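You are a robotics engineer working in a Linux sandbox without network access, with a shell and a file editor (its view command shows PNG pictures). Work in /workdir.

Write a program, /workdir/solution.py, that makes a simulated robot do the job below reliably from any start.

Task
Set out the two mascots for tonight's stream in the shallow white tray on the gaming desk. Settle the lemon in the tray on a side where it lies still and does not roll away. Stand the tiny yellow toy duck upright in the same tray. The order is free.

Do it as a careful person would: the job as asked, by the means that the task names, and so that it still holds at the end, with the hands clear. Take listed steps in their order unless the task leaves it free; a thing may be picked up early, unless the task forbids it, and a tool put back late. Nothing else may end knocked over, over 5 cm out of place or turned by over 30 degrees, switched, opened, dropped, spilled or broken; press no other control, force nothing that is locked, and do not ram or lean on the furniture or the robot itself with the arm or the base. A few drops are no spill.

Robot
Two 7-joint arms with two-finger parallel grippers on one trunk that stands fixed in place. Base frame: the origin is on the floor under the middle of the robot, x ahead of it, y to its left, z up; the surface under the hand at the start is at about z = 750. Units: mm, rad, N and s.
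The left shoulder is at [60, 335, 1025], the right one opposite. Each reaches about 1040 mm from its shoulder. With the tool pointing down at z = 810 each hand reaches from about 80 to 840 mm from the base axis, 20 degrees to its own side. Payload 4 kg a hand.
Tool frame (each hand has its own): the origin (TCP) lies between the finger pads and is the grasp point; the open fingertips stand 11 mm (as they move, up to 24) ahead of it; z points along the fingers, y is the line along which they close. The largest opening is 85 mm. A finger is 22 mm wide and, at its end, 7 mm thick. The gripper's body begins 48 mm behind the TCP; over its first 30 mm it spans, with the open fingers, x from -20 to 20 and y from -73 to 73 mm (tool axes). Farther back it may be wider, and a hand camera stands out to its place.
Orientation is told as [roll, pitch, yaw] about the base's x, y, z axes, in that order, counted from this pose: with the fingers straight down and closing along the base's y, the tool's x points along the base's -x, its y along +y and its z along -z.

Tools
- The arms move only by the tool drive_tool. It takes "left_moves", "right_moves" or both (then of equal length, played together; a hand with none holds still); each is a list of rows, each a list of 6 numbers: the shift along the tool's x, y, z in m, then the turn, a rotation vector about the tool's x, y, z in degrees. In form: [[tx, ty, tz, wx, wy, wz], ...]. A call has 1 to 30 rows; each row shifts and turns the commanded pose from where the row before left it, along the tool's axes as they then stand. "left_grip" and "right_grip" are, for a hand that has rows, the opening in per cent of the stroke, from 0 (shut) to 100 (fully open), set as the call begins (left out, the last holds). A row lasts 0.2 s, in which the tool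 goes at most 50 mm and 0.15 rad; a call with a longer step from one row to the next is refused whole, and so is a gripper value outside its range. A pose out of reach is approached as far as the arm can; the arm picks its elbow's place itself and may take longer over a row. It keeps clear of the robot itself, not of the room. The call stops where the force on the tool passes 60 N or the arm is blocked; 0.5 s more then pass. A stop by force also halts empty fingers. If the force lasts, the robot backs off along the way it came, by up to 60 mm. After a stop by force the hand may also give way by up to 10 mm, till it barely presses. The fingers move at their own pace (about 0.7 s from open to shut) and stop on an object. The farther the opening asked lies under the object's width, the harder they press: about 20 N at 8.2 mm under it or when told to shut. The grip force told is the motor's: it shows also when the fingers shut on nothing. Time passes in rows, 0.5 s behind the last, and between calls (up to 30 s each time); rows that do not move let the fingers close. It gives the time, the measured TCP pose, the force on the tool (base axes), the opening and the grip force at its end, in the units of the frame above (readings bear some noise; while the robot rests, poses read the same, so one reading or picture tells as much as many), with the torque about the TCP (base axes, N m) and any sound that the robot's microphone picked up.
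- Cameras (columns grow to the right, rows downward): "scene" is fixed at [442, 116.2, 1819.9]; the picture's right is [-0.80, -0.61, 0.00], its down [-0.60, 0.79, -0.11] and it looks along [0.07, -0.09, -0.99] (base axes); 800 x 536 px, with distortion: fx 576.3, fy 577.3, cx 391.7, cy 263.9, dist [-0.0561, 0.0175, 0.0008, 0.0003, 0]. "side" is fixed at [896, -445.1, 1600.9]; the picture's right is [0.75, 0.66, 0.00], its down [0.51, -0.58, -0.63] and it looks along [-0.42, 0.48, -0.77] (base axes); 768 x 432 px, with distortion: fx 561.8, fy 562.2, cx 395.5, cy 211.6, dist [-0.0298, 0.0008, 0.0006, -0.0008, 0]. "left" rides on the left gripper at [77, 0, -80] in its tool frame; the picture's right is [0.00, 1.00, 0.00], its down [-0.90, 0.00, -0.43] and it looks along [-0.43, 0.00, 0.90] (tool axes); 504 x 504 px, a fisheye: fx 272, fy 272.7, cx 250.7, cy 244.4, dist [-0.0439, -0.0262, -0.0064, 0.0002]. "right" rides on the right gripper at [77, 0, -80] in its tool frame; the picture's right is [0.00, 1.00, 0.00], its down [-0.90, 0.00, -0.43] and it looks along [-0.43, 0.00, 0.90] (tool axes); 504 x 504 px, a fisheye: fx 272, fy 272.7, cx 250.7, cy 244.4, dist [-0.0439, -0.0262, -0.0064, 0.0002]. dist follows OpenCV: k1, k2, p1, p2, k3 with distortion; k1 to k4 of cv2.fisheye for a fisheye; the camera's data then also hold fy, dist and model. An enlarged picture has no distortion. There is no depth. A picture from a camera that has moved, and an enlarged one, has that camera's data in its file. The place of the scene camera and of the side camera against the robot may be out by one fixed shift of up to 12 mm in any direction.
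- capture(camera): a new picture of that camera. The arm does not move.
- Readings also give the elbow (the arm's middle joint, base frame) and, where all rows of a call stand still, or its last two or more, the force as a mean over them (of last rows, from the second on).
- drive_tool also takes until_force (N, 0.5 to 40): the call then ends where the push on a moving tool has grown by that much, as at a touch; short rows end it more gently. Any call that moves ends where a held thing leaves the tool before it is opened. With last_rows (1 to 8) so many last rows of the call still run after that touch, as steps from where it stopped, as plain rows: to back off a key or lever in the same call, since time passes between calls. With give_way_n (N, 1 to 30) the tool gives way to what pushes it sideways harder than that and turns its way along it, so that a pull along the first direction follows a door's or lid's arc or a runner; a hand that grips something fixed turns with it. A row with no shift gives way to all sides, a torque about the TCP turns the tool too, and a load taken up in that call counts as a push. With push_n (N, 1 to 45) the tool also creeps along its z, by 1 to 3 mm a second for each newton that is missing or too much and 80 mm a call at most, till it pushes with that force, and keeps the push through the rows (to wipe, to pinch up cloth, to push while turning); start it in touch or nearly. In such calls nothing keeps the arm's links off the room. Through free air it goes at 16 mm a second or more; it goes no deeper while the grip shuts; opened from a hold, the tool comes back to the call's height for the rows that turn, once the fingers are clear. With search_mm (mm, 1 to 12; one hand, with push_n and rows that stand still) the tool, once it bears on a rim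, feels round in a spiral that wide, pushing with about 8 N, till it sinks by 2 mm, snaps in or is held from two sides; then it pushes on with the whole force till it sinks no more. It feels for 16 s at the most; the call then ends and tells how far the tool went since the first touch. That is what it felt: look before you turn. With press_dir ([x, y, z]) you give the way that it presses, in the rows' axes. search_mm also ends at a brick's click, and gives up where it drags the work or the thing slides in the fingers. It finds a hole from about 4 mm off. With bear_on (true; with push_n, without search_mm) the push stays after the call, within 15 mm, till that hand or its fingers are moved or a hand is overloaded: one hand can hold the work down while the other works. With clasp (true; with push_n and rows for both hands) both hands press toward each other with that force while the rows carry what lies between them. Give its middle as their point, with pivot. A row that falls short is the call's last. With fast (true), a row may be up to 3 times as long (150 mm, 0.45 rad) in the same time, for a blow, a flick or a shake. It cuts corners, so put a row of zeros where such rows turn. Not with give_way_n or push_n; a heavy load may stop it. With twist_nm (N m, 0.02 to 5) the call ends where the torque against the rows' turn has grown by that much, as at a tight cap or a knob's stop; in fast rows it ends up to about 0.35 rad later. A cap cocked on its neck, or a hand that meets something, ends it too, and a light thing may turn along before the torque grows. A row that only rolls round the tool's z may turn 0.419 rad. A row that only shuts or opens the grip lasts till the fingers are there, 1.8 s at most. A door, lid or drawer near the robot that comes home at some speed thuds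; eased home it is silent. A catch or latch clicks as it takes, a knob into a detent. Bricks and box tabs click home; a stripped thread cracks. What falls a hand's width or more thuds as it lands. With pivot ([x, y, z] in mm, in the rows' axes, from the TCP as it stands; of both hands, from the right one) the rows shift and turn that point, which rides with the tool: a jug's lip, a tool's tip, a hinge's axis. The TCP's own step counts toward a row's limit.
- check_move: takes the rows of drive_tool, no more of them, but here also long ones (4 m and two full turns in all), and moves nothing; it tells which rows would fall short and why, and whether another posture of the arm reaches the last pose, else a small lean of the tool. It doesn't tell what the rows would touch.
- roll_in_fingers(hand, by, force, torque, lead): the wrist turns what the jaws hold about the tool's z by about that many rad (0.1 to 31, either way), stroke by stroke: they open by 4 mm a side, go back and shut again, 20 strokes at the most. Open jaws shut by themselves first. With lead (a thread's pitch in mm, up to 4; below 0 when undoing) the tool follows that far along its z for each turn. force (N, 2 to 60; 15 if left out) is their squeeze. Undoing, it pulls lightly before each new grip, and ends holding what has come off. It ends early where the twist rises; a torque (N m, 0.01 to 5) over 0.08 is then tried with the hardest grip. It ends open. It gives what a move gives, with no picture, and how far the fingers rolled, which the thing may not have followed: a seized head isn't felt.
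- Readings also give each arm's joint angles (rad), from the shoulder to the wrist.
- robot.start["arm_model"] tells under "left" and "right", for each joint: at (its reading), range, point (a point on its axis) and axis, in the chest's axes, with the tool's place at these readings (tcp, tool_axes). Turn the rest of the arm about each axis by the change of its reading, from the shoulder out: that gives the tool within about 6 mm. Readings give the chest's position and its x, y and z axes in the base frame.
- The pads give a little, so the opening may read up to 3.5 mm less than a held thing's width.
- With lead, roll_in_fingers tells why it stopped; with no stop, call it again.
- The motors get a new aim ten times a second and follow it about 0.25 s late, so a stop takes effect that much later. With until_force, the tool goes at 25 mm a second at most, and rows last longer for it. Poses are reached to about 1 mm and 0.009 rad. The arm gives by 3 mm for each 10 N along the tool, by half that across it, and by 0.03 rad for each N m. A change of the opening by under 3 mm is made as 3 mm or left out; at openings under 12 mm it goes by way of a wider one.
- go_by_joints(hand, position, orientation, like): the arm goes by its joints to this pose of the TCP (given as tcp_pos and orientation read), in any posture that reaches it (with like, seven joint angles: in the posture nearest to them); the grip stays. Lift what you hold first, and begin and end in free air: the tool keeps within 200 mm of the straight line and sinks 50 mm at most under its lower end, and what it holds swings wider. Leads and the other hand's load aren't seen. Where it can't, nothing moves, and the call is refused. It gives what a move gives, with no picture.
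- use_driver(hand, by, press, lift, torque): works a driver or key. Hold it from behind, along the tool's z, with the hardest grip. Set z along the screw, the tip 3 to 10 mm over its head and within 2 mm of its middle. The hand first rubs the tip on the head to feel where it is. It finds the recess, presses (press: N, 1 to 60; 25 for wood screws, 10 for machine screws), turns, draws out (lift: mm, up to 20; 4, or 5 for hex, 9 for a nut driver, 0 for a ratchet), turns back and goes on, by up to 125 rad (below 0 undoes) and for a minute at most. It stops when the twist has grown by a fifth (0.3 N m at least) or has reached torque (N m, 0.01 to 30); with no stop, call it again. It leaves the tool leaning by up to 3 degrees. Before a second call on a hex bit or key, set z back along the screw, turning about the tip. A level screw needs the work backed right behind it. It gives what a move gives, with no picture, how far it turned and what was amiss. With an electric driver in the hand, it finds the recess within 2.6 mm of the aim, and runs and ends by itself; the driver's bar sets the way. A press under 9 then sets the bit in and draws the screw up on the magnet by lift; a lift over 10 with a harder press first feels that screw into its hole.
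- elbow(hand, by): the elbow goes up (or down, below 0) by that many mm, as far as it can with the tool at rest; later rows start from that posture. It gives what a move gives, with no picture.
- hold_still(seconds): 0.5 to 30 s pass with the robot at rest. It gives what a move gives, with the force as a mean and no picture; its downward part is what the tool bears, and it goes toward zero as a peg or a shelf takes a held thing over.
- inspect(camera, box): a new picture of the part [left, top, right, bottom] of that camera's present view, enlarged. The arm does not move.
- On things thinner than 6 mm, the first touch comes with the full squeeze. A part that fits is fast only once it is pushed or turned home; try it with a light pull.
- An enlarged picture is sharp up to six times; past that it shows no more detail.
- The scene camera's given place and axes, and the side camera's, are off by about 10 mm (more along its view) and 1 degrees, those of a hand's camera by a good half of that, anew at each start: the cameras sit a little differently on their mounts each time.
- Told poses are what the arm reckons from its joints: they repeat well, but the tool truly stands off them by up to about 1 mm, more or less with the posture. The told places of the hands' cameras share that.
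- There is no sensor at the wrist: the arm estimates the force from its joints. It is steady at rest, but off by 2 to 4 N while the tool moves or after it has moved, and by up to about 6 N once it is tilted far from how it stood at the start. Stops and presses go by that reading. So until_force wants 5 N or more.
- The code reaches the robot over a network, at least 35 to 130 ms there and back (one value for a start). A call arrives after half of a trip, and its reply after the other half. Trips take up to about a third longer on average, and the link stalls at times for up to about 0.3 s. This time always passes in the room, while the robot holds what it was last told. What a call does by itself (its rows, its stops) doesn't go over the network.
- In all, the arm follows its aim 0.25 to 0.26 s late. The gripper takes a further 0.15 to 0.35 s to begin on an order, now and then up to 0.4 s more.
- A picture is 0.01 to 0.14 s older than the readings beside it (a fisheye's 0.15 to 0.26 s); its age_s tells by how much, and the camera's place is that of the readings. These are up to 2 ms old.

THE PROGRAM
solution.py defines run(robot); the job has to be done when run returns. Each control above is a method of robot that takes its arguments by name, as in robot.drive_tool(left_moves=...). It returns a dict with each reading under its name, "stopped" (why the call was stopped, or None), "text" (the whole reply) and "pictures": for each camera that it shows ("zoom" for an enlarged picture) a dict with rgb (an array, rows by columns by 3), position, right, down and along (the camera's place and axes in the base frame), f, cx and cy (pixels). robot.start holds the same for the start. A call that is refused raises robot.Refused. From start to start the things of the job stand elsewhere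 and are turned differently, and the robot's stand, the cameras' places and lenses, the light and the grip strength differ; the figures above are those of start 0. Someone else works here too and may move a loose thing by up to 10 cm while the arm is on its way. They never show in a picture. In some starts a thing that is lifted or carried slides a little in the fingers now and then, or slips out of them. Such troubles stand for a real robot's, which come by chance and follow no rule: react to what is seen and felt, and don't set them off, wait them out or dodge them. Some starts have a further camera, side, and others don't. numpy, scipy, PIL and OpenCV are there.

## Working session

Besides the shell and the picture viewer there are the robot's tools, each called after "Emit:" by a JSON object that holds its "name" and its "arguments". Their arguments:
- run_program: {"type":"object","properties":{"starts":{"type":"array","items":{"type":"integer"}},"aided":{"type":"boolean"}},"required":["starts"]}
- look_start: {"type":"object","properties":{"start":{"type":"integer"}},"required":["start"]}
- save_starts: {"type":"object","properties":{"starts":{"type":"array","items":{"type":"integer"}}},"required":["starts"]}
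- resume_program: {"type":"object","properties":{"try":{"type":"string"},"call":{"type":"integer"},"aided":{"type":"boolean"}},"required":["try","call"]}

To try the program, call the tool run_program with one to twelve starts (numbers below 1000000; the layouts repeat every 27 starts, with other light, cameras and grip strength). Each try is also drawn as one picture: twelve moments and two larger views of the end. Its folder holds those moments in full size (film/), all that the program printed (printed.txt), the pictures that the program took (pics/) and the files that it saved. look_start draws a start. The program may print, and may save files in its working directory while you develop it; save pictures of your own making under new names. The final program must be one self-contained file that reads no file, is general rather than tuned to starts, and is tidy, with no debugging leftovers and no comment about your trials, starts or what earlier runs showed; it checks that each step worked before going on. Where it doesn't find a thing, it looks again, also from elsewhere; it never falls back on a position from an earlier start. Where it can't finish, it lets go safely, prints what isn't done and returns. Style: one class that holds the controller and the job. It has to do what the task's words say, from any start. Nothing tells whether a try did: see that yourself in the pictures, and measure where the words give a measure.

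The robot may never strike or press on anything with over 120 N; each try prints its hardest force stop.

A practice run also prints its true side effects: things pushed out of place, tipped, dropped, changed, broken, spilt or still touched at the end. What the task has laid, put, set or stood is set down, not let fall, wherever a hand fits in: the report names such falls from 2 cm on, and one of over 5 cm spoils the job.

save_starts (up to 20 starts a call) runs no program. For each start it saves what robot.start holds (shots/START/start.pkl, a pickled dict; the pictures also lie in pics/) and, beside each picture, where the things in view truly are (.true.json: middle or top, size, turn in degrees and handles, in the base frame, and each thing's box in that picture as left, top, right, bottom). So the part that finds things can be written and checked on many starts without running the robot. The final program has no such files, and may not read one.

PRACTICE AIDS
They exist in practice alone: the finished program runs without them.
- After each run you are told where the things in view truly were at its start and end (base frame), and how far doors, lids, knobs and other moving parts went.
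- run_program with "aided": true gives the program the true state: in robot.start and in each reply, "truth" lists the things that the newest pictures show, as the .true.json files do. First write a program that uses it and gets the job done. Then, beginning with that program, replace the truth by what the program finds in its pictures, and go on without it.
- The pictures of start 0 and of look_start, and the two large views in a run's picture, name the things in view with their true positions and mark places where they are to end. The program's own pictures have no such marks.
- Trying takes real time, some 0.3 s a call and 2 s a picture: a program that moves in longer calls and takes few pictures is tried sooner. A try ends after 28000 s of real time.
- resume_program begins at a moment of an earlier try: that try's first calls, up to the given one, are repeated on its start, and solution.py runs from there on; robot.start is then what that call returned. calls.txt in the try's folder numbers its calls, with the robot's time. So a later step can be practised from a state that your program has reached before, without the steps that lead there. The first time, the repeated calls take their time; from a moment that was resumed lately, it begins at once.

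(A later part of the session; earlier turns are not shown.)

View /workdir/v/a.png

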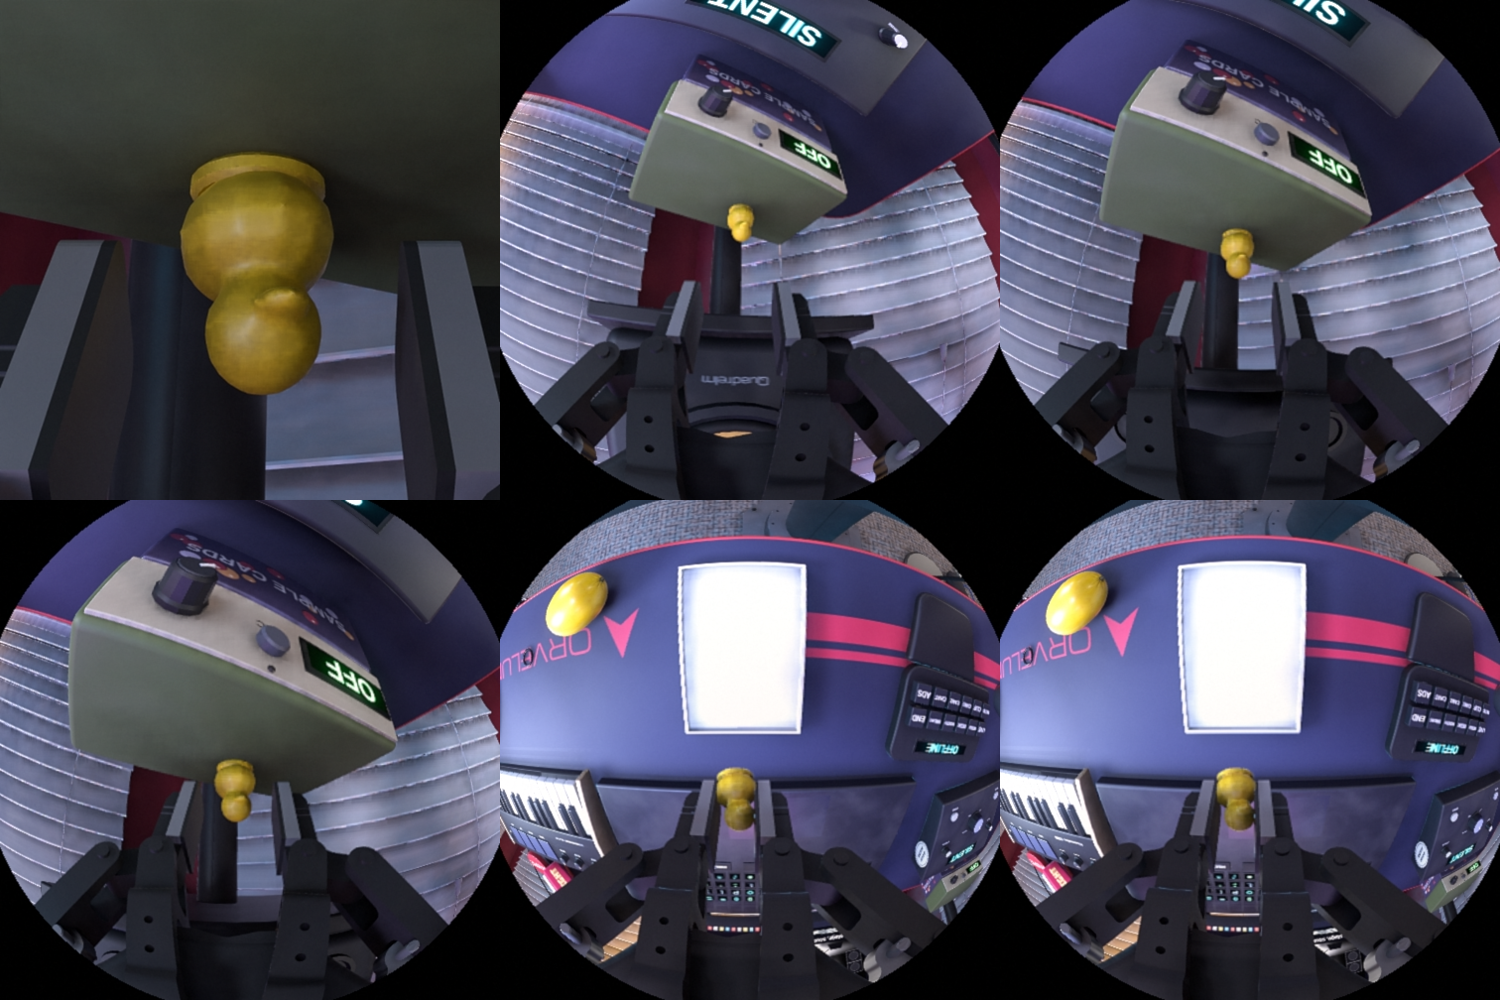

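```bash
cd /workdir && cat mk.sh && wc -l parts/*.py && cat parts/a_head.py parts/c_motion.py
```

```text
#!/bin/bash
cd /workdir; cat parts/a_head.py parts/b_see.py parts/c_motion.py parts/d_job.py > final.py; cat final.py "$@" > solution.py; python -m py_compile solution.py && wc -l final.py
  151 parts/a_head.py
  209 parts/b_see.py
  211 parts/c_motion.py
    1 parts/cfg.py
  403 parts/d_job.py
   47 parts/dev.py
   26 parts/hook.py
   19 parts/hook2.py
   10 parts/p1.py
 1077 total
"""Stand the toy duck and lay the lemon in the white tray (mm, degrees, base frame)."""
import itertools

import cv2
import numpy as np
from scipy.ndimage import gaussian_filter1d, map_coordinates
from scipy.optimize import least_squares
from scipy.spatial.transform import Rotation

UP = np.array([0.0, 0.0, 1.0])
DESK = 750.0
FLOOR, RIM = DESK + 3, DESK + 12
TRAY_HALF = np.array([80.0, 55.0])
STROKE, LEMON_OPENING = 85.0, 71.0
CRUISE = DESK + 120
ATTEMPTS = 24
SWIVELS = {"left": (12, 22, 32, 2, -10, -22, 42), "right": (-20, -32, -8)}
RESTS = {"left": (np.array([450.0, 110.0, 1030.0]), 0), "right": (np.array([430.0, -450.0, 1020.0]), -45)}

# Places for the mascots, from the middle of the tray's floor along its length and width.
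DUCK_PLACE, LEMON_PLACE, LEMON_ASIDE = (-47, 0, 0), (27, 0, 0), (27, -160, -3)

# A loudspeaker hangs close behind the duck's perch, so the hand comes in slanted toward it.
SLANT = 35
# The hand can stand up a lying duck whose foot points this way, give or take 22 degrees.
RIGHTING = -130

# The desk's equipment as boxes, from the tray: middle (x, y), half sizes, turn and top.
# Fingertips may touch the laptop's base and the duck's perch, but not the laptop's keys or lid,
# the mixer, key pad, loudspeaker, keyboard or mouse.
FLAT_TOPS = ((275, 18, 138, 193, 0, 774), (388, 432, 48, 68, -5, 849))
KEEP_OFF = ((262, 28, 12, 122, 0, 777), (430, 18, 25, 193, 0, 1040), (235, 375, 75, 95, 8, 816),
            (18, 248, 97, 85, -4, 779), (493, 507, 100, 95, 28, 1200), (227, -350, 93, 160, 0, 785),
            (37, -425, 58, 34, -25, 797))
# The top of the microphone, over which the left elbow passes.
MICROPHONE = np.linspace((20, 553, 385), (160, 475, 370), 5)
# The duck's way from the perch, low over open ground on which it can be picked up again.
ROUTE = ((384, 400, 131), (362, 330, 131), (328, 182, 77), (200, 160, 77), (70, 90, 77))

# shape: a union of ellipsoids (middle, radii); axis: its long axis; area: as seen, on average;
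# look: the radius of a close look; slack: of its outline; heights: at which its middle may be;
# stops: the distances at which the nearing hand looks at it again;
# lookouts: places (from the tray), headings and slants from which a hand searches for it.
DUCK = {"shape": np.array([(0, 0, 0, 10.6, 8.7, 7.9), (4.1, 0, 12.15, 6.3, 6.3, 6.3),
                           (8.7, 0, 11.1, 6.1, 3, 1.75), (3, 0, 7, 5, 4.8, 3),
                           (0, 0, -7.3, 8.1, 8.1, 0.8), (0, 0, -6.1, 8.1, 8.1, 1)]),
        "axis": 2, "area": 370.0, "look": 28.0, "slack": 0.5, "heights": (DESK + 8, DESK + 140),
        "stops": (75, 32, 0),
        "lookouts": ((200, 260, 250, 30, 25), (60, 0, 200, 0, 0), (300, 240, 200, 20, 10),
                     (220, 130, 220, 0, 10), (100, 200, 240, 45, 0), (30, -90, 240, -20, 10))}
LEMON = {"shape": np.array([(2, 0, 0, 39.5, 29.3, 29.3), (-28, 0, 0, 16, 8, 8)]),
         "axis": 0, "area": 3400.0, "look": 70.0, "slack": 1.8, "heights": (DESK + 28, DESK + 31),
         "stops": (110, 55, 0),
         "lookouts": ((90, -200, 240, -45, 0), (60, 0, 240, 0, 0), (60, -330, 260, -90, 0))}


def unit(v):
    return v / np.linalg.norm(v, axis=-1, keepdims=True)


def turn(axis, degrees):
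    return Rotation.from_rotvec(np.radians(degrees) * unit(np.asarray(axis, float))).as_matrix()


def level(heading):
    """The level unit vector with this heading."""
    return turn(UP, heading)[:, 0]


def heading_of(v):
    return np.degrees(np.arctan2(v[1], v[0]))


def angle_between(a, b):
    return np.degrees(Rotation.from_matrix(a.T @ b).magnitude())


def aim(heading, slant=0.0, camera_over=False):
    """Tool axes for fingers that slant from straight down toward a heading."""
    axes = turn(UP, heading) @ turn((0, 1, 0), -slant) @ np.diag([-1.0, 1.0, -1.0])
    return axes @ turn(UP, 180) if camera_over else axes


def tip_reach(width):
    """How far the fingertips stand ahead of the TCP at this opening."""
    return np.sqrt(57.5 ** 2 - (width / 2 - 5.5) ** 2) - 33


def fingers_depth(axes, width):
    """How far the fingers' lowest corner lies under the TCP."""
    return np.abs(axes[2]) @ (11, width / 2 + 7, tip_reach(width))


def hand_points(width):
    """Points (tool axes) that fill the hand, its camera and the gap between its fingers."""
    tip, half = tip_reach(width), width / 2
    # Each slice has its middle and half size along x, its half size along y, and its z.
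    slices = ((0, 11, half + 8, tip), (0, 8, half + 13, tip - 7), (0, 12, half + 14, tip - 17),
              (0, 15, half + 26, tip - 36), (0, 20, half + 31, tip - 56), (0, 20, half + 28, -60),
              (0, 42, 45, -85), (0, 45, 45, -140), (77, 22, 22, -62), (77, 22, 22, -100))
    grid = np.mgrid[-1:1:5j, -1:1:17j, 0:1].reshape(3, -1).T
    return np.concatenate([grid * (half_x, half_y, 0) + (x, 0, z) for x, half_x, half_y, z in slices])


def perched(pose):
    return pose[1][2] > DESK + 80


def camera_axes(picture):
    return np.array([picture["right"], picture["down"], picture["along"]], float)


def project(picture, points):
    """Pixels at which a picture shows points of the room."""
    x, y, z = np.moveaxis((points - picture["position"]) @ camera_axes(picture).T, -1, 0)
    k = picture.get("dist")
    if picture.get("model") == "fisheye":
        radius = np.hypot(x, y) + 1e-9
        angle = np.arctan2(radius, z)
        scale = angle * np.polyval([k[3], k[2], k[1], k[0], 1], np.minimum(angle, 1.2) ** 2) / radius
        x, y = x * scale, y * scale
    else:
        x, y = x / np.maximum(z, 1.0), y / np.maximum(z, 1.0)
        if k is not None:
            r2 = np.minimum(x * x + y * y, 1.5)
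            scale = np.polyval([k[4], k[1], k[0], 1], r2)
            x, y = (x * scale + 2 * k[2] * x * y + k[3] * (r2 + 2 * x * x),
                    y * scale + 2 * k[3] * x * y + k[2] * (r2 + 2 * y * y))
    return np.stack([x * picture["f"] + picture["cx"],
                     y * picture.get("fy", picture["f"]) + picture["cy"]], -1)


def rays(picture, pixels):
    """Unit vectors along which a picture's pixels look."""
    def along(plane):
        radius = np.linalg.norm(plane, axis=-1, keepdims=True) + 1e-9
        depth = radius / np.tan(radius) if picture.get("model") == "fisheye" else np.ones_like(radius)
        return unit(np.concatenate([plane, depth], -1)) @ camera_axes(picture)

    pixels = np.asarray(pixels, float)
    plane = (pixels - (picture["cx"], picture["cy"])) / picture["f"]
    for _ in range(8 if picture.get("dist") is not None or "fy" in picture else 0):
        plane += (pixels - project(picture, picture["position"] + 1000 * along(plane))) / picture["f"]
    return along(plane)


def sample(picture, points):
    """The picture's colours at a grid of points of the room."""
    pixels = project(picture, points).astype(np.float32)
    return cv2.remap(picture["rgb"], pixels[..., 0], pixels[..., 1], cv2.INTER_LINEAR)


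class MascotSetter:
    """Finds the tray, the duck and the lemon in the pictures and sets the two out."""

    def __init__(self, robot):
        self.robot = robot
        self.state = dict(robot.start)
        self.fixed_cameras = [c for c in ("scene", "side") if c in robot.start["pictures"]]
        self.camera_shift = {}
        self.tray = self.desk = None

    # ---- arms

    def call(self, control, **arguments):
        reply = getattr(self.robot, control)(**arguments)
        self.state.update(reply)
        return reply

    def pose(self, hand):
        turned = Rotation.from_euler("xyz", self.state[hand + "_orientation"]).as_matrix()
        return np.array(self.state[hand + "_tcp_pos"], float), turned @ aim(0)

    def width(self, hand):
        return self.state[hand + "_width"]

    def is_at(self, hand, place, axes):
        now, now_axes = self.pose(hand)
        return np.linalg.norm(now - place) < 4 and angle_between(now_axes, axes) < 2

    def chain(self, hand, angles):
        """The tool's pose and each joint's point and axis at these joint angles."""
        start = self.robot.start
        model = start["arm_model"][hand]
        axes, shift = np.array(start["chest axes"]).T, np.array(start["chest position"])
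        steps = Rotation.from_rotvec(unit(np.array(model["axis"])) * (angles - model["at"])[:, None])
        points, hinges = [], []
        for point, hinge, step in zip(model["point"], model["axis"], steps.as_matrix()):
            points.append(axes @ point + shift)
            hinges.append(axes @ hinge)
            axes = axes @ step
            shift = points[-1] - axes @ point
        return (axes @ model["tcp"] + shift, axes @ np.array(model["tool_axes"]).T,
                np.array(points), np.array(hinges))

    def posture(self, hand, place, axes):
        """Joint angles that reach a pose with the elbow up, clear of their limits and the microphone, or None."""
        model = self.robot.start["arm_model"][hand]
        low, high = np.array(model["range"]).T
        tcp, tool, points, _ = self.chain(hand, np.array(model["at"]))
        reach = place + axes @ tool.T @ (points[5] - tcp) - points[1]
        best, most_room = None, 0
        for swivel in SWIVELS[hand]:
            normal = turn(reach, -swivel) @ unit(np.cross(UP, reach))
            angles = np.array(model["at"], float)
            for _ in range(40):
                tcp, tool, points, hinges = self.chain(hand, angles)
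                error = np.r_[(place - tcp) / 300, Rotation.from_matrix(axes @ tool.T).as_rotvec(),
                              normal @ (points[1] - points[3]) / 300]
                if np.abs(error).max() < 2e-3:
                    break
                elbow = np.cross(hinges, points[3] - points) @ normal * (np.arange(7) < 3)
                slopes = np.vstack([np.cross(hinges, tcp - points).T / 300, hinges.T, elbow / 300])
                step = slopes.T @ np.linalg.solve(slopes @ slopes.T + 1e-4 * np.eye(7), error)
                angles += step * min(1, 0.4 / np.abs(step).max())
            else:
                continue
            for joint in (1, 5):
                if angles[joint] < 0:
                    angles[joint] *= -1
                    angles[[joint - 1, joint + 1]] += np.pi
            angles = (angles + np.pi) % (2 * np.pi) - np.pi
            room = self.elbow_room(points)
            if np.all(np.minimum(angles - low, high - angles) > 0.09) and room > most_room:
                best, most_room = angles, room
            if most_room > 125:
                break
        return best

    def elbow_room(self, points):
        """How far from the microphone the upper arm and forearm pass, given their joints' points."""
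        if self.desk is None:
            return np.inf
        links = self.in_desk_frame(np.linspace(points[3], points[[1, 5]], 9).reshape(-1, 1, 3))
        return np.linalg.norm(links - MICROPHONE, axis=-1).min()

    def swing(self, hand, place, axes):
        """Go through free air by the joints, in stages that keep near a line; tells whether the hand arrived."""
        goal = self.posture(hand, place, axes)
        if goal is None:
            return False
        start, now = self.pose(hand)[0], np.array(self.state[hand + "_joint angles"])
        strays = np.array([self.chain(hand, now + share * (goal - now))[0] - start - share * (place - start)
                           for share in (0.25, 0.5, 0.75)])
        count = int(np.sqrt(max(-strays[:, 2].min() / 8, np.linalg.norm(strays, axis=1).max() / 40))) + 1
        for stage in range(1, count + 1):
            angles, position = now + (goal - now) * stage / count, start + (place - start) * stage / count
            turned = axes if stage == count else self.chain(hand, angles)[1]
            try:
                self.call("go_by_joints", hand=hand, position=position.tolist(), like=angles.tolist(),
                          orientation=Rotation.from_matrix(turned @ aim(0)).as_euler("xyz").tolist())
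            except self.robot.Refused:
                self.move(hand, position, turned, step=20)
            if self.state["stopped"]:
                return False
        return self.is_at(hand, place, axes)

    def move(self, hand, place, axes=None, step=30.0, touch=None):
        """Go along a straight line, ending at a touch if asked; tells whether the hand arrived."""
        start, start_axes = self.pose(hand)
        axes = start_axes if axes is None else axes
        spin = Rotation.from_matrix(start_axes.T @ axes).as_rotvec()
        count = int(np.ceil(max(np.linalg.norm(place - start) / step, np.linalg.norm(spin) / 0.12, 1)))
        rows = []
        for i in range(count):
            now = start_axes @ Rotation.from_rotvec(spin * i / count).as_matrix()
            rows.append((np.r_[now.T @ (place - start) / 1000, np.degrees(spin)] / count).tolist())
        options = {} if touch is None else {"until_force": touch}
        for first in range(0, count, 30):
            if self.call("drive_tool", **{hand + "_moves": rows[first:first + 30]}, **options)["stopped"]:
                return False
        return self.is_at(hand, place, axes)

    def grip(self, hand, opening):
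        self.call("drive_tool", **{hand + "_moves": [[0] * 6], hand + "_grip": min(100.0, 100 * opening / STROKE)})

    def holds(self, hand):
        return self.width(hand) > 8 and self.state[hand + "_grip_force"] > 3

    def hold_gently(self, hand):
        """Close the fingers on the lemon in steps until they hold it firmly, as a full squeeze would bruise it."""
        for opening in (62, 56.5, 51, 45.5):
            if self.state[hand + "_grip_force"] < 10 and opening < self.width(hand) - 4:
                self.grip(hand, opening)
        return self.holds(hand)

    def rise(self, hand):
        """Draw the hand back and up until it is over everything low on the desk."""
        place, axes = self.pose(hand)
        if place[2] < CRUISE + 45:
            away = UP - 0.6 * axes[:, 2]
            self.move(hand, place + away / away[2] * max(CRUISE - place[2], 45), step=15)

    def travel(self, hand, place, axes):
        """Go to a pose by way of free air; tells whether the hand arrived."""
        if self.is_at(hand, place, axes):
            return True
        if self.posture(hand, place, axes) is None:
            return False
        self.rise(hand)
        above = place + max(CRUISE - place[2], 0) * UP
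        return self.swing(hand, above, axes) and (above[2] - place[2] < 1 or self.move(hand, place, axes, touch=8))

    def rest(self, hand):
        place, heading = RESTS[hand]
        self.travel(hand, place, aim(heading))

    def feel_down(self, hand, place, axes):
        """Lower the hand until it touches, as it should at this place; tells whether it got that far."""
        loaded = self.holds(hand)
        for _ in range(2):
            if self.pose(hand)[0][2] < place[2] + 8 or self.move(hand, place + 6 * UP, axes, step=5, touch=7):
                self.move(hand, place - 8 * UP, axes, step=1, touch=6)
            if self.pose(hand)[0][2] < place[2] + 4.5:
                return True
            if loaded and not self.holds(hand):
                break
        return False

    def let_go(self, hand):
        self.grip(hand, self.width(hand) + 14)
        place, axes = self.pose(hand)
        self.move(hand, place + 45 * unit(UP - 2 * axes[:, 2]), step=8)

    def set_down(self, hand, place, axes):
        """Lower what the hand holds to the ground and let go; tells whether it was held until then."""
        self.feel_down(hand, place, axes)
        held = self.holds(hand)
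        self.let_go(hand)
        return held

    def put_down_here(self, hand):
        """Stand what the hand holds on whatever is under it."""
        if self.holds(hand):
            self.move(hand, np.r_[self.pose(hand)[0][:2], DESK + 15], step=3, touch=7)
            self.let_go(hand)

    # ---- cameras

    def corrected(self, camera, picture):
        picture = dict(picture, position=np.array(picture["position"], float))
        if camera in self.camera_shift:
            picture["position"] += self.pose(camera)[1] @ self.camera_shift[camera]
        return picture

    def look(self, camera):
        return self.corrected(camera, self.call("capture", camera=camera)["pictures"][camera])

    def enlarge(self, camera, picture, point, radius):
        """An enlarged picture of a ball round a point that the picture shows, or None."""
        view = unit(point - picture["position"])
        across = unit(np.cross(view, picture["down"]))
        pixels = project(picture, point + radius * np.array([turn(view, a) @ across for a in range(0, 360, 45)]))
        size = picture["rgb"].shape[1::-1]
        box = np.r_[np.clip(pixels.min(0), 0, size), np.clip(pixels.max(0), 0, size)].round().astype(int)
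        if min(box[2:] - box[:2]) < 12:
            return None
        try:
            return self.corrected(camera, self.call("inspect", camera=camera, box=box.tolist())["pictures"]["zoom"])
        except self.robot.Refused:
            return None
```

```bash
cd /workdir && cat parts/d_job.py && cat parts/dev.py
```

```text
    def see(self, camera, thing, near=None, like=None, tilt_weight=9.0):
        """A mascot's pose as a camera shows it now, or None; near and like are its expected place and axes."""
        picture = self.look(camera)
        spots = [s for s in yellow_spots(picture, thing) if 100 < s[0] < 950 and abs(s[1]) < 700]
        if near is not None:
            spots = [near] + sorted(spots, key=lambda spot: np.linalg.norm(spot - near))
        families = [resting_turns(thing)]
        if like is not None:
            families.insert(0, [like @ turn(UP, angle) for angle in (0, 40, -40)])
        for spot in spots[:5]:
            close = self.enlarge(camera, picture, spot, thing["look"])
            directions = None if close is None else outline(close, spot, thing["look"])
            for turns in families if directions is not None else ():
                pose = fit_pose(thing, close["position"], directions, turns, tilt_weight)
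                if pose:
                    return pose
        return None

    # ---- the tray

    def in_room(self, local):
        return self.tray[1] + self.tray[0] @ local

    def in_tray_frame(self, points):
        return (points - self.tray[1]) @ self.tray[0]

    def over_tray(self, point, margin=0):
        return np.all(np.abs(self.in_tray_frame(point)[:2]) < TRAY_HALF - margin)

    def hover(self, hand, point, ahead, height):
        """Hold the hand upright at a height, so far ahead of a point that its camera is over it."""
        return any(self.travel(hand, np.r_[(point + ahead * level(heading))[:2], height], aim(heading))
                   for heading in (0, -45, 45, -90))

    def find_tray(self, hand):
        """Measure the tray from straight above, searching the desk's front where it is not as expected."""
        lookouts = [(340, -150), (340, -50), (400, -230), (280, -150)]
        for lookout in lookouts if self.tray is None else [None] + lookouts:
            if lookout is not None:
                tray = self.hover(hand, np.r_[lookout, 0], 55, DESK + 230) and tray_in(self.look(hand))
                if not tray:
                    continue
                self.tray = tray
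            for _ in range(2):
                tray = self.hover(hand, self.tray[1], 55, DESK + 168) and tray_in(self.look(hand))
                if not tray:
                    break
                moved, self.tray = np.linalg.norm(tray[1] - self.tray[1]), tray
                if moved < 30:
                    return
        raise RuntimeError("the tray is not to be seen")

    def calibrate(self, hand):
        """Learn how the hand's camera sits on its mount, from its fingertips over the white tray."""
        if hand in self.camera_shift:
            return
        for heading in (0, -45, 45, -90, 90):
            axes = aim(heading)
            place = self.in_room((8, 0, 85)) - 48 * level(heading)
            if not self.travel(hand, place, axes):
                continue
            self.grip(hand, 40)
            self.call("hold_still", seconds=0.5)
            place, axes = self.pose(hand)
            close = self.enlarge(hand, self.look(hand), place + 20 * axes[:, 2], 46)
            shift = None if close is None else camera_shift_in(close, place, axes, self.width(hand))
            if shift is not None:
                self.camera_shift[hand] = shift
            self.find_tray(hand)
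            if shift is not None:
                return
        raise RuntimeError(f"the {hand} hand's camera does not show its fingertips")

    def on_desk(self, local):
        return self.desk[1] + self.desk[0] @ local

    def in_desk_frame(self, points):
        return (points - self.desk[1]) @ self.desk[0]

    def ground(self, points, boxes, margin):
        """The heights of desk, tray and these boxes under points, with the things widened by a margin."""
        outside = (np.abs(self.in_tray_frame(points)[..., :2]) - TRAY_HALF).max(-1)
        heights = np.select([outside < -5 - margin / 2, outside < margin / 2], [FLOOR, RIM + 1.5], DESK)
        for x, y, half_x, half_y, yaw, top in boxes:
            local = (self.in_desk_frame(points) - (x, y, 0)) @ turn(UP, yaw)
            inside = np.all(np.abs(local[..., :2]) < (half_x + margin, half_y + margin), -1)
            heights = np.maximum(heights, top * inside)
        return heights

    def overlap(self, middle, place, axes, opening, margin):
        """How much higher the hand has to be to clear the things round a mascot's middle by a margin."""
        points = place + hand_points(opening) @ axes.T
        around = [box for box in FLAT_TOPS + KEEP_OFF if self.ground(middle, [box], 0) < middle[2]]
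        return max((self.ground(points, around, margin) - points[:, 2]).max().round(), 0)

    # ---- finding and nearing a mascot

    def perch_heading(self, point):
        """The hand's heading at the desk's back that keeps the wrist off both loudspeaker and microphone."""
        return np.interp(self.in_desk_frame(point)[1], (430, 490), (34, 44))

    def look_closely(self, hand, thing, point):
        """A mascot's pose from close by, keeping the hand away from the tall things at the desk's back."""
        along, across, _ = self.in_desk_frame(point)
        if along < 180 and across < 280:
            return self.see(hand, thing, point) if self.hover(hand, point, 55, point[2] + 138) else None
        for axes in (aim(self.perch_heading(point), SLANT), aim(0, SLANT)):
            pose = self.travel(hand, point - 150 * axes[:, 2], axes) and self.see(hand, thing, point)
            if pose:
                return pose
        return None

    def locate(self, hand, thing):
        """Search for a mascot with all cameras and from several places, and measure it from close by."""
        for lookout in (None,) + thing["lookouts"]:
            if lookout and not self.travel(hand, self.on_desk(lookout[:3]), aim(*lookout[3:])):
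                continue
            for camera in [hand] + self.fixed_cameras:
                rough = self.see(camera, thing)
                pose = rough and self.look_closely(hand, thing, rough[1])
                if pose:
                    return pose
        return None

    def close_in(self, hand, thing, pose, place, axes, opening):
        """Bring the open fingers to a place by a mascot, following it by eye.

        Gives the mascot's newest pose and "there", "blocked" or, if it is not as it was, "changed".
        """
        offset = place - pose[1]
        first = thing["stops"][0]
        for distance in thing["stops"]:
            goal = pose[1] + offset - distance * axes[:, 2]
            if not (self.travel(hand, goal, axes) if distance == first else self.move(hand, goal, axes, touch=8)):
                return pose, "blocked"
            if distance == first:
                self.grip(hand, opening)
            seen = self.see(hand, thing, pose[1], pose[0])
            if seen is None:
                return (pose, "there") if distance == 0 else (None, "changed")
            if (np.linalg.norm(seen[1] - pose[1]) > 5 + 0.1 * distance
                    or abs(seen[0][:, thing["axis"]] @ pose[0][:, thing["axis"]]) < 0.96):
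                return seen, "changed"
            pose = seen
        return pose, "there"

    # ---- the duck

    def duck_grasp(self, pose, axes, shift):
        """The TCP's place and the opening with the fingertips on the ground to both sides of the duck's body.

        shift is how far the duck is off the middle of the fingers, along the tool's x and y.
        """
        duck_axes, middle = pose
        one, other = extent(DUCK, duck_axes, axes[:, 1]), extent(DUCK, duck_axes, -axes[:, 1])
        opening = one + other + 15
        low_edge = -11 * np.clip(axes[2, 0] / np.sin(np.radians(SLANT)), -1, 1)
        place = middle - axes @ (shift[0] + low_edge, shift[1] + (other - one) / 2, tip_reach(opening))
        seen, known = middle[2] - extent(DUCK, duck_axes, -UP), self.ground(middle, FLAT_TOPS, 0)
        place[2] = (known if abs(known - seen) < 6 else seen) + fingers_depth(axes, opening)
        return place, opening

    def duck_overlap(self, pose, axes, shift, margin):
        place, opening = self.duck_grasp(pose, axes, shift)
        return 0 if perched(pose) else self.overlap(pose[1], place, axes, opening, margin)

    def duck_grasps(self, pose):
        """Tool axes and shifts with which the hand can take the duck, the roomiest and surest first."""
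        duck_axes, middle = pose
        lying = duck_axes[2, 2] < 0.8
        lengthwise = heading_of(-duck_axes[:, 2] if lying else duck_axes[:, 0])
        shifts = list(itertools.product((0, 3, -3, 6, -6, 8, -8), (0, 5, -5)))

        def drawback(way):
            axes, shift = way
            along = -axes[:, 0] @ level(lengthwise)
            awkward = (10 * (1 - along ** 2) + 1.5 * abs(shift[0] - 3 * along) + abs(shift[1])
                       + 30 * abs(axes[2, 0]) + 8 * (axes[:, 0] @ level(20) > 0))
            return awkward + 10 * sum(self.duck_overlap(pose, axes, shift, margin) for margin in (4, 1.5, -1))

        def reachable(way):
            place, axes = self.duck_grasp(pose, *way)[0], way[0]
            return all(self.posture("left", place - back * axes[:, 2], axes) is not None for back in (0, 110))

        if perched(pose):
            ways = [(aim(self.perch_heading(middle) + off, SLANT), (0, 0)) for off in (0, -6, 6)]
        else:
            aims = [aim(lengthwise + across) for across in range(0, 360, 18)]
            aims += [aim(heading, 20) for heading in range(-40, 121, 20)]
            ways = sorted((min(((axes, shift) for shift in shifts), key=drawback) for axes in aims), key=drawback)
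        if lying and abs(lengthwise - RIGHTING) < 22:
            righting = aim(lengthwise, 90 - SLANT, camera_over=True), (0, 0)
            if self.over_tray(middle) and self.duck_overlap(pose, *righting, 6) == 0:
                ways.insert(0, righting)
        return list(itertools.islice(filter(reachable, ways), 4))

    def take_duck(self, pose, axes, shift):
        """Grip the duck; gives its newest pose and "held", "blocked" or "changed".

        In a corner of the tray the fingers reach too little of it to lift it, and slide it to the middle instead.
        """
        place, opening = self.duck_grasp(pose, axes, shift)
        lift = self.duck_overlap(pose, axes, shift, 1.5)
        cornered = lift > 5 and self.over_tray(pose[1])
        lift = lift if cornered or lift <= 5 else 0
        pose, outcome = self.close_in("left", DUCK, pose, place + (6 + lift) * UP, axes, opening)
        if outcome != "there":
            return pose, outcome
        place = self.duck_grasp(pose, axes, shift)[0] + lift * UP
        self.move("left", place + 6 * UP, axes, touch=8)
        if lift > 0:
            self.move("left", place, axes, step=1, touch=6)
        elif self.feel_down("left", place, axes):
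            self.move("left", self.pose("left")[0] + 1.2 * UP, axes)
        else:
            return pose, "blocked"
        self.grip("left", 0)
        if not self.holds("left") or self.width("left") > opening - 6:
            self.grip("left", opening)
            return None, "blocked"
        if not cornered:
            return pose, "held"
        self.move("left", self.pose("left")[0] + 28 * unit((self.tray[1] - pose[1]) * (1, 1, 0)), axes, step=4)
        self.let_go("left")
        return None, "changed"

    def duck_goal(self, held):
        """Where the hand sets the duck down: upright in its place or, if it is not held so, lying ready for that.

        held is the duck's pose in the tool's axes. Gives the TCP's place and the tool's axes.
        """
        crown = held[0][:, 2]
        slant, roll = np.degrees([np.arctan2(-crown[0], -crown[2]), np.arcsin(crown[1])])
        stands = -35 < slant < SLANT + 22 and abs(roll) < 30
        if stands:
            choices = [turn(level(heading), np.clip(roll, -15, 15)) @ aim(heading, np.clip(slant, -20, SLANT + 4))
                       for heading in (-30, -40, -20, -52)]
        else:
            choices = [aim(RIGHTING + off - heading_of(aim(0) @ -crown)) for off in (0, 8, -8, 16, -16)]
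        for axes in choices:
            place = self.in_room(DUCK_PLACE if stands else (10, 0, 0)) - axes @ held[1]
            place[2] = FLOOR + max(extent(DUCK, axes @ held[0], -UP) - axes[2] @ held[1],
                                   fingers_depth(axes, self.width("left")))
            if all(self.posture("left", place + lift * UP, axes) is not None for lift in (0, 35)):
                return place, axes
        raise RuntimeError("the left hand cannot reach the tray")

    def bring_duck(self, pose):
        """Carry the gripped duck low to the tray; tells whether it was set down there."""
        start, start_axes = self.pose("left")
        held = start_axes.T @ pose[0], start_axes.T @ (pose[1] - start) * (1, 0, 1)
        place, axes = self.duck_goal(held)
        distance = np.linalg.norm(self.in_desk_frame(start)[:2])
        route = [(self.on_desk(point), start_axes if point[0] > 100 else axes)
                 for point in ROUTE if perched(pose) or np.linalg.norm(point[:2]) < distance - 20]
        self.move("left", start + max(10, DESK + 70 - start[2]) * UP, start_axes, step=10)
        arrived = all(self.holds("left") and self.swing("left", *waypoint)
                      for waypoint in route + [(place + 32 * UP, axes)])
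        if arrived:
            now, now_axes = self.pose("left")
            seen = self.see("left", DUCK, now + now_axes @ held[1], now_axes @ held[0], tilt_weight=3.0)
            if seen and np.linalg.norm(now_axes.T @ (seen[1] - now) - held[1]) < 16:
                place, axes = self.duck_goal((now_axes.T @ seen[0], now_axes.T @ (seen[1] - now)))
            arrived = self.swing("left", place + 20 * UP, axes)
        if arrived and self.holds("left"):
            return self.set_down("left", place, axes)
        self.put_down_here("left")
        return False

    def standing_duck(self, hand):
        """How far along the tray the duck stands upright in it, seen by a hand over the tray, or None."""
        pose = self.see(hand, DUCK, self.in_room(DUCK_PLACE) + 8 * UP)
        if pose is None or pose[0][2, 2] < 0.94:
            return None
        along, _, height = self.in_tray_frame(pose[1])
        return along if self.over_tray(pose[1], 10) and height < 16 else None

    def stand_duck(self):
        """Stand the duck in the tray's near end, wherever and however it is; tells whether it stands there."""
        pose, blocked = None, 0
        for _ in range(ATTEMPTS):
            pose = pose or self.locate("left", DUCK)
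            grasps = pose and self.duck_grasps(pose)
            if not grasps:
                return False
            pose, outcome = self.take_duck(pose, *grasps[blocked % len(grasps)])
            blocked += outcome == "blocked"
            if outcome == "held":
                placed, pose, blocked = self.bring_duck(pose), None, 0
                self.call("hold_still", seconds=1.5)
                self.find_tray("left")
                along = self.standing_duck("left") if placed else None
                if along is not None and along < DUCK_PLACE[0] + 12:
                    return True
        return False

    # ---- the lemon

    def lemon_grasp(self, middle, axes):
        """The TCP's place at the lemon's waist, moved aside or up where a finger would meet something."""
        places = [middle + axes @ (0, aside, -7) for aside in (0, 2, -2, 4, -4, 6, -6)]
        place = min(places, key=lambda p: sum(self.overlap(middle, p, axes, LEMON_OPENING, m) for m in (5, 3, 1)))
        return place + min(self.overlap(middle, place, axes, LEMON_OPENING, 2), 15) * UP

    def lemon_plans(self, pose, goal):
        """Grips and the poses that lay the lemon at a goal, on the side it lay on and along the tray."""
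        lengthwise, middle = heading_of(pose[0][:, 0]), pose[1]
        model = self.robot.start["arm_model"]["right"]
        outward = (middle - self.chain("right", np.array(model["at"]))[2][1]) * (1, 1, 0)
        spin = (heading_of(self.tray[0][:, 0]) - lengthwise + 90) % 180 - 90
        spins = [spin] + [spin - 180 * np.sign(spin)] * int(abs(spin) > 25)
        plans = []
        for lean, spin, flip in itertools.product((0, 8, 15, 22), spins, (0, 180)):
            axes = turn(np.cross(UP, outward), lean) @ aim(lengthwise + flip)
            end_axes = turn(UP, spin) @ axes
            place = self.lemon_grasp(middle, axes)
            end = goal + end_axes @ ((place - middle) @ axes * (1, 0, 1))
            postures = [self.posture("right", *p) for p in ((place, axes), (end, end_axes))]
            if all(p is not None for p in postures) and np.abs(postures[0] - postures[1]).max() < 3.6:
                plans.append((place, axes, end, end_axes))
        return plans

    def carry_lemon(self, local_goal):
        """Lay the lemon at a place in the tray's frame; tells whether it was set down there."""
        pose, blocked = None, 0
        for _ in range(10):
            pose = pose or self.locate("right", LEMON)
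            plans = pose and self.lemon_plans(pose, self.in_room(local_goal) + 28 * UP)
            if not plans:
                return False
            place, axes, end, end_axes = plans[blocked % len(plans)]
            seen, outcome = self.close_in("right", LEMON, pose, place, axes, LEMON_OPENING)
            blocked += outcome == "blocked"
            if outcome != "there":
                pose = seen
                continue
            place, pose = place + seen[1] - pose[1], None
            self.move("right", place, axes, touch=8)
            above = end + 35 * UP
            if self.hold_gently("right"):
                self.move("right", place + 38 * UP, axes, step=10)
            arrived = self.holds("right") and self.move("right", above, end_axes, step=16)
            if self.holds("right") and (arrived or self.swing("right", above, end_axes)):
                if self.set_down("right", end, end_axes):
                    return True
            self.put_down_here("right")
            self.call("hold_still", seconds=3)
        return False

    def lemon_lies_still(self):
        """Whether the lemon lies at rest on the tray's floor, seen by the right hand over the tray."""
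        last = None
        for _ in range(5):
            pose = self.see("right", LEMON, self.in_room(LEMON_PLACE) + 28 * UP if last is None else last)
            if pose is None or not self.over_tray(pose[1], (33, 24)):
                return False
            if last is not None and np.linalg.norm(pose[1] - last) < 1.5:
                return True
            last = pose[1]
            self.call("hold_still", seconds=2)
        return False

    # ---- the job

    def use(self, hand):
        """Get the other hand out of the way and this one ready to work."""
        self.rest("right" if hand == "left" else "left")
        if self.tray is None:
            self.find_tray(hand)
        self.calibrate(hand)
        self.desk = self.desk or self.tray

    def set_out(self):
        """Stand the duck first, while the hand has room in the tray, then lay the lemon, and check both."""
        duck_done = lemon_done = False
        try:
            self.use("left")
            duck_done = self.stand_duck()
            for _ in range(4):
                self.use("right")
                if not self.carry_lemon(LEMON_PLACE):
                    break
                self.find_tray("right")
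                lemon_done = self.lemon_lies_still()
                if duck_done and self.standing_duck("right") is None:
                    duck_done = lemon_done = False
                    self.carry_lemon(LEMON_ASIDE)
                    self.use("left")
                    duck_done = self.stand_duck()
                if lemon_done:
                    break
        except (RuntimeError, ValueError, self.robot.Refused) as trouble:
            print("Stopped:", trouble)
        finally:
            for hand in ("right", "left"):
                self.put_down_here(hand)
                self.rest(hand)
        print("The duck stands in the tray." if duck_done else "Not done: standing the duck in the tray.")
        print("The lemon lies still in the tray." if lemon_done else "Not done: settling the lemon in the tray.")


def run(robot):
    MascotSetter(robot).set_out()


# ---------------- development tail
import pickle, builtins, traceback
np.set_printoptions(precision=1,suppress=True,linewidth=250)
LOG=open('log.txt','w')
def log(*a): builtins.print(*a,file=LOG,flush=True)
class Dev(MascotSetter):
    def __init__(s,robot):
        super().__init__(robot); s.T={t['name']:t for t in robot.start.get('truth') or []}; s.Q=[]; s.n=0; s.zooms=[]; s.d=0
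    def call(s,control,**a):
        r=super().call(control,**a); s.n+=1
        for t in r.get('truth') or []: s.T[t['name']]=t
        if control not in('capture','inspect'):
            s.Q.append((s.n,control,np.array(r['left_joint angles']),np.array(r['right_joint angles'])))
        if control in('drive_tool','go_by_joints'):
            h=a.get('hand') or ('left' if 'left_moves' in a else 'right')
            log('  '*s.d+'.',s.n,control[:2],h[0],'t%.0f'%r['time_s'],np.array(r[h+'_tcp_pos']),'q',np.round(r[h+'_joint angles'],1),'F',np.array(r[h+'_contact_force']),'w',r[h+'_width'],r[h+'_grip_force'],(r['stopped'] or '')[:75])
        return r
    def enlarge(s,camera,picture,point,radius):
        z=super().enlarge(camera,picture,point,radius)
        if z is not None: s.zooms.append(dict(n=s.n,cam=camera,pic=z,point=point,radius=radius,T={k:s.T.get(k) for k in('lemon','toy duck')}))
        return z
    def see(s,camera,thing,*a,**k):
        r=super().see(camera,thing,*a,**k); t=s.T.get('toy duck' if thing is DUCK else 'lemon'); msg='None'
        if r:
            msg='%s yaw %.0f tilt %.0f crown %.0f'%(r[1],heading_of(r[0][:,0]),np.degrees(np.arccos(r[0][2,2])),heading_of(r[0][:,2]))
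            if t: msg+=' ERR %s true tilt %s'%(r[1]+(r[0]@[2.2,0,5] if thing is DUCK else 0)-t['centre'],t['tilt'])
        log('  '*s.d+'see',s.n,camera,'duck' if thing is DUCK else 'lemon',msg); return r
    def duck_grasps(s,pose):
        r=super().duck_grasps(pose); log('  '*s.d+'grasps',[('hd %.0f sl %.0f sh %s lift %.0f'%(heading_of(-a[:,0]),np.degrees(np.arccos(min(1,-a[2,2]))),sh,s.duck_overlap(pose,a,sh,1.5))) for a,sh in r[:2]]); return r
    def lemon_plans(s,pose,goal):
        r=super().lemon_plans(pose,goal); log('  '*s.d+'lplans',len(r),[(p[0]-pose[1])@p[1] for p in r[:1]],s.in_desk_frame(pose[1])); return r
def wrap(name):
    def f(s,*a,**k):
        log('  '*s.d+name,*[x for x in a if isinstance(x,str)]); s.d+=1
        try: r=getattr(super(Dev,s),name)(*a,**k)
        finally: s.d-=1
        out=r[1] if name in('take_duck','close_in') else (s.tray[1],round(heading_of(s.tray[0][:,0]),1)) if name=='find_tray' else s.camera_shift if name=='calibrate' else bool(r) if name=='locate' else r
        log('  '*s.d+name,'=>',out); return r
    setattr(Dev,name,f)
for _n in 'find_tray calibrate locate take_duck bring_duck standing_duck carry_lemon lemon_lies_still feel_down put_down_here'.split(): wrap(_n)
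def run(robot):
    d=HOOK(robot) if 'HOOK' in globals() else Dev(robot)
    try: d.set_out()
    except Exception: log(traceback.format_exc()); raise
    finally: pickle.dump(dict(Q=d.Q,zooms=d.zooms,tray=d.tray,start={k:v for k,v in robot.start.items() if k!='pictures'}),open('log.pkl','wb'))
```

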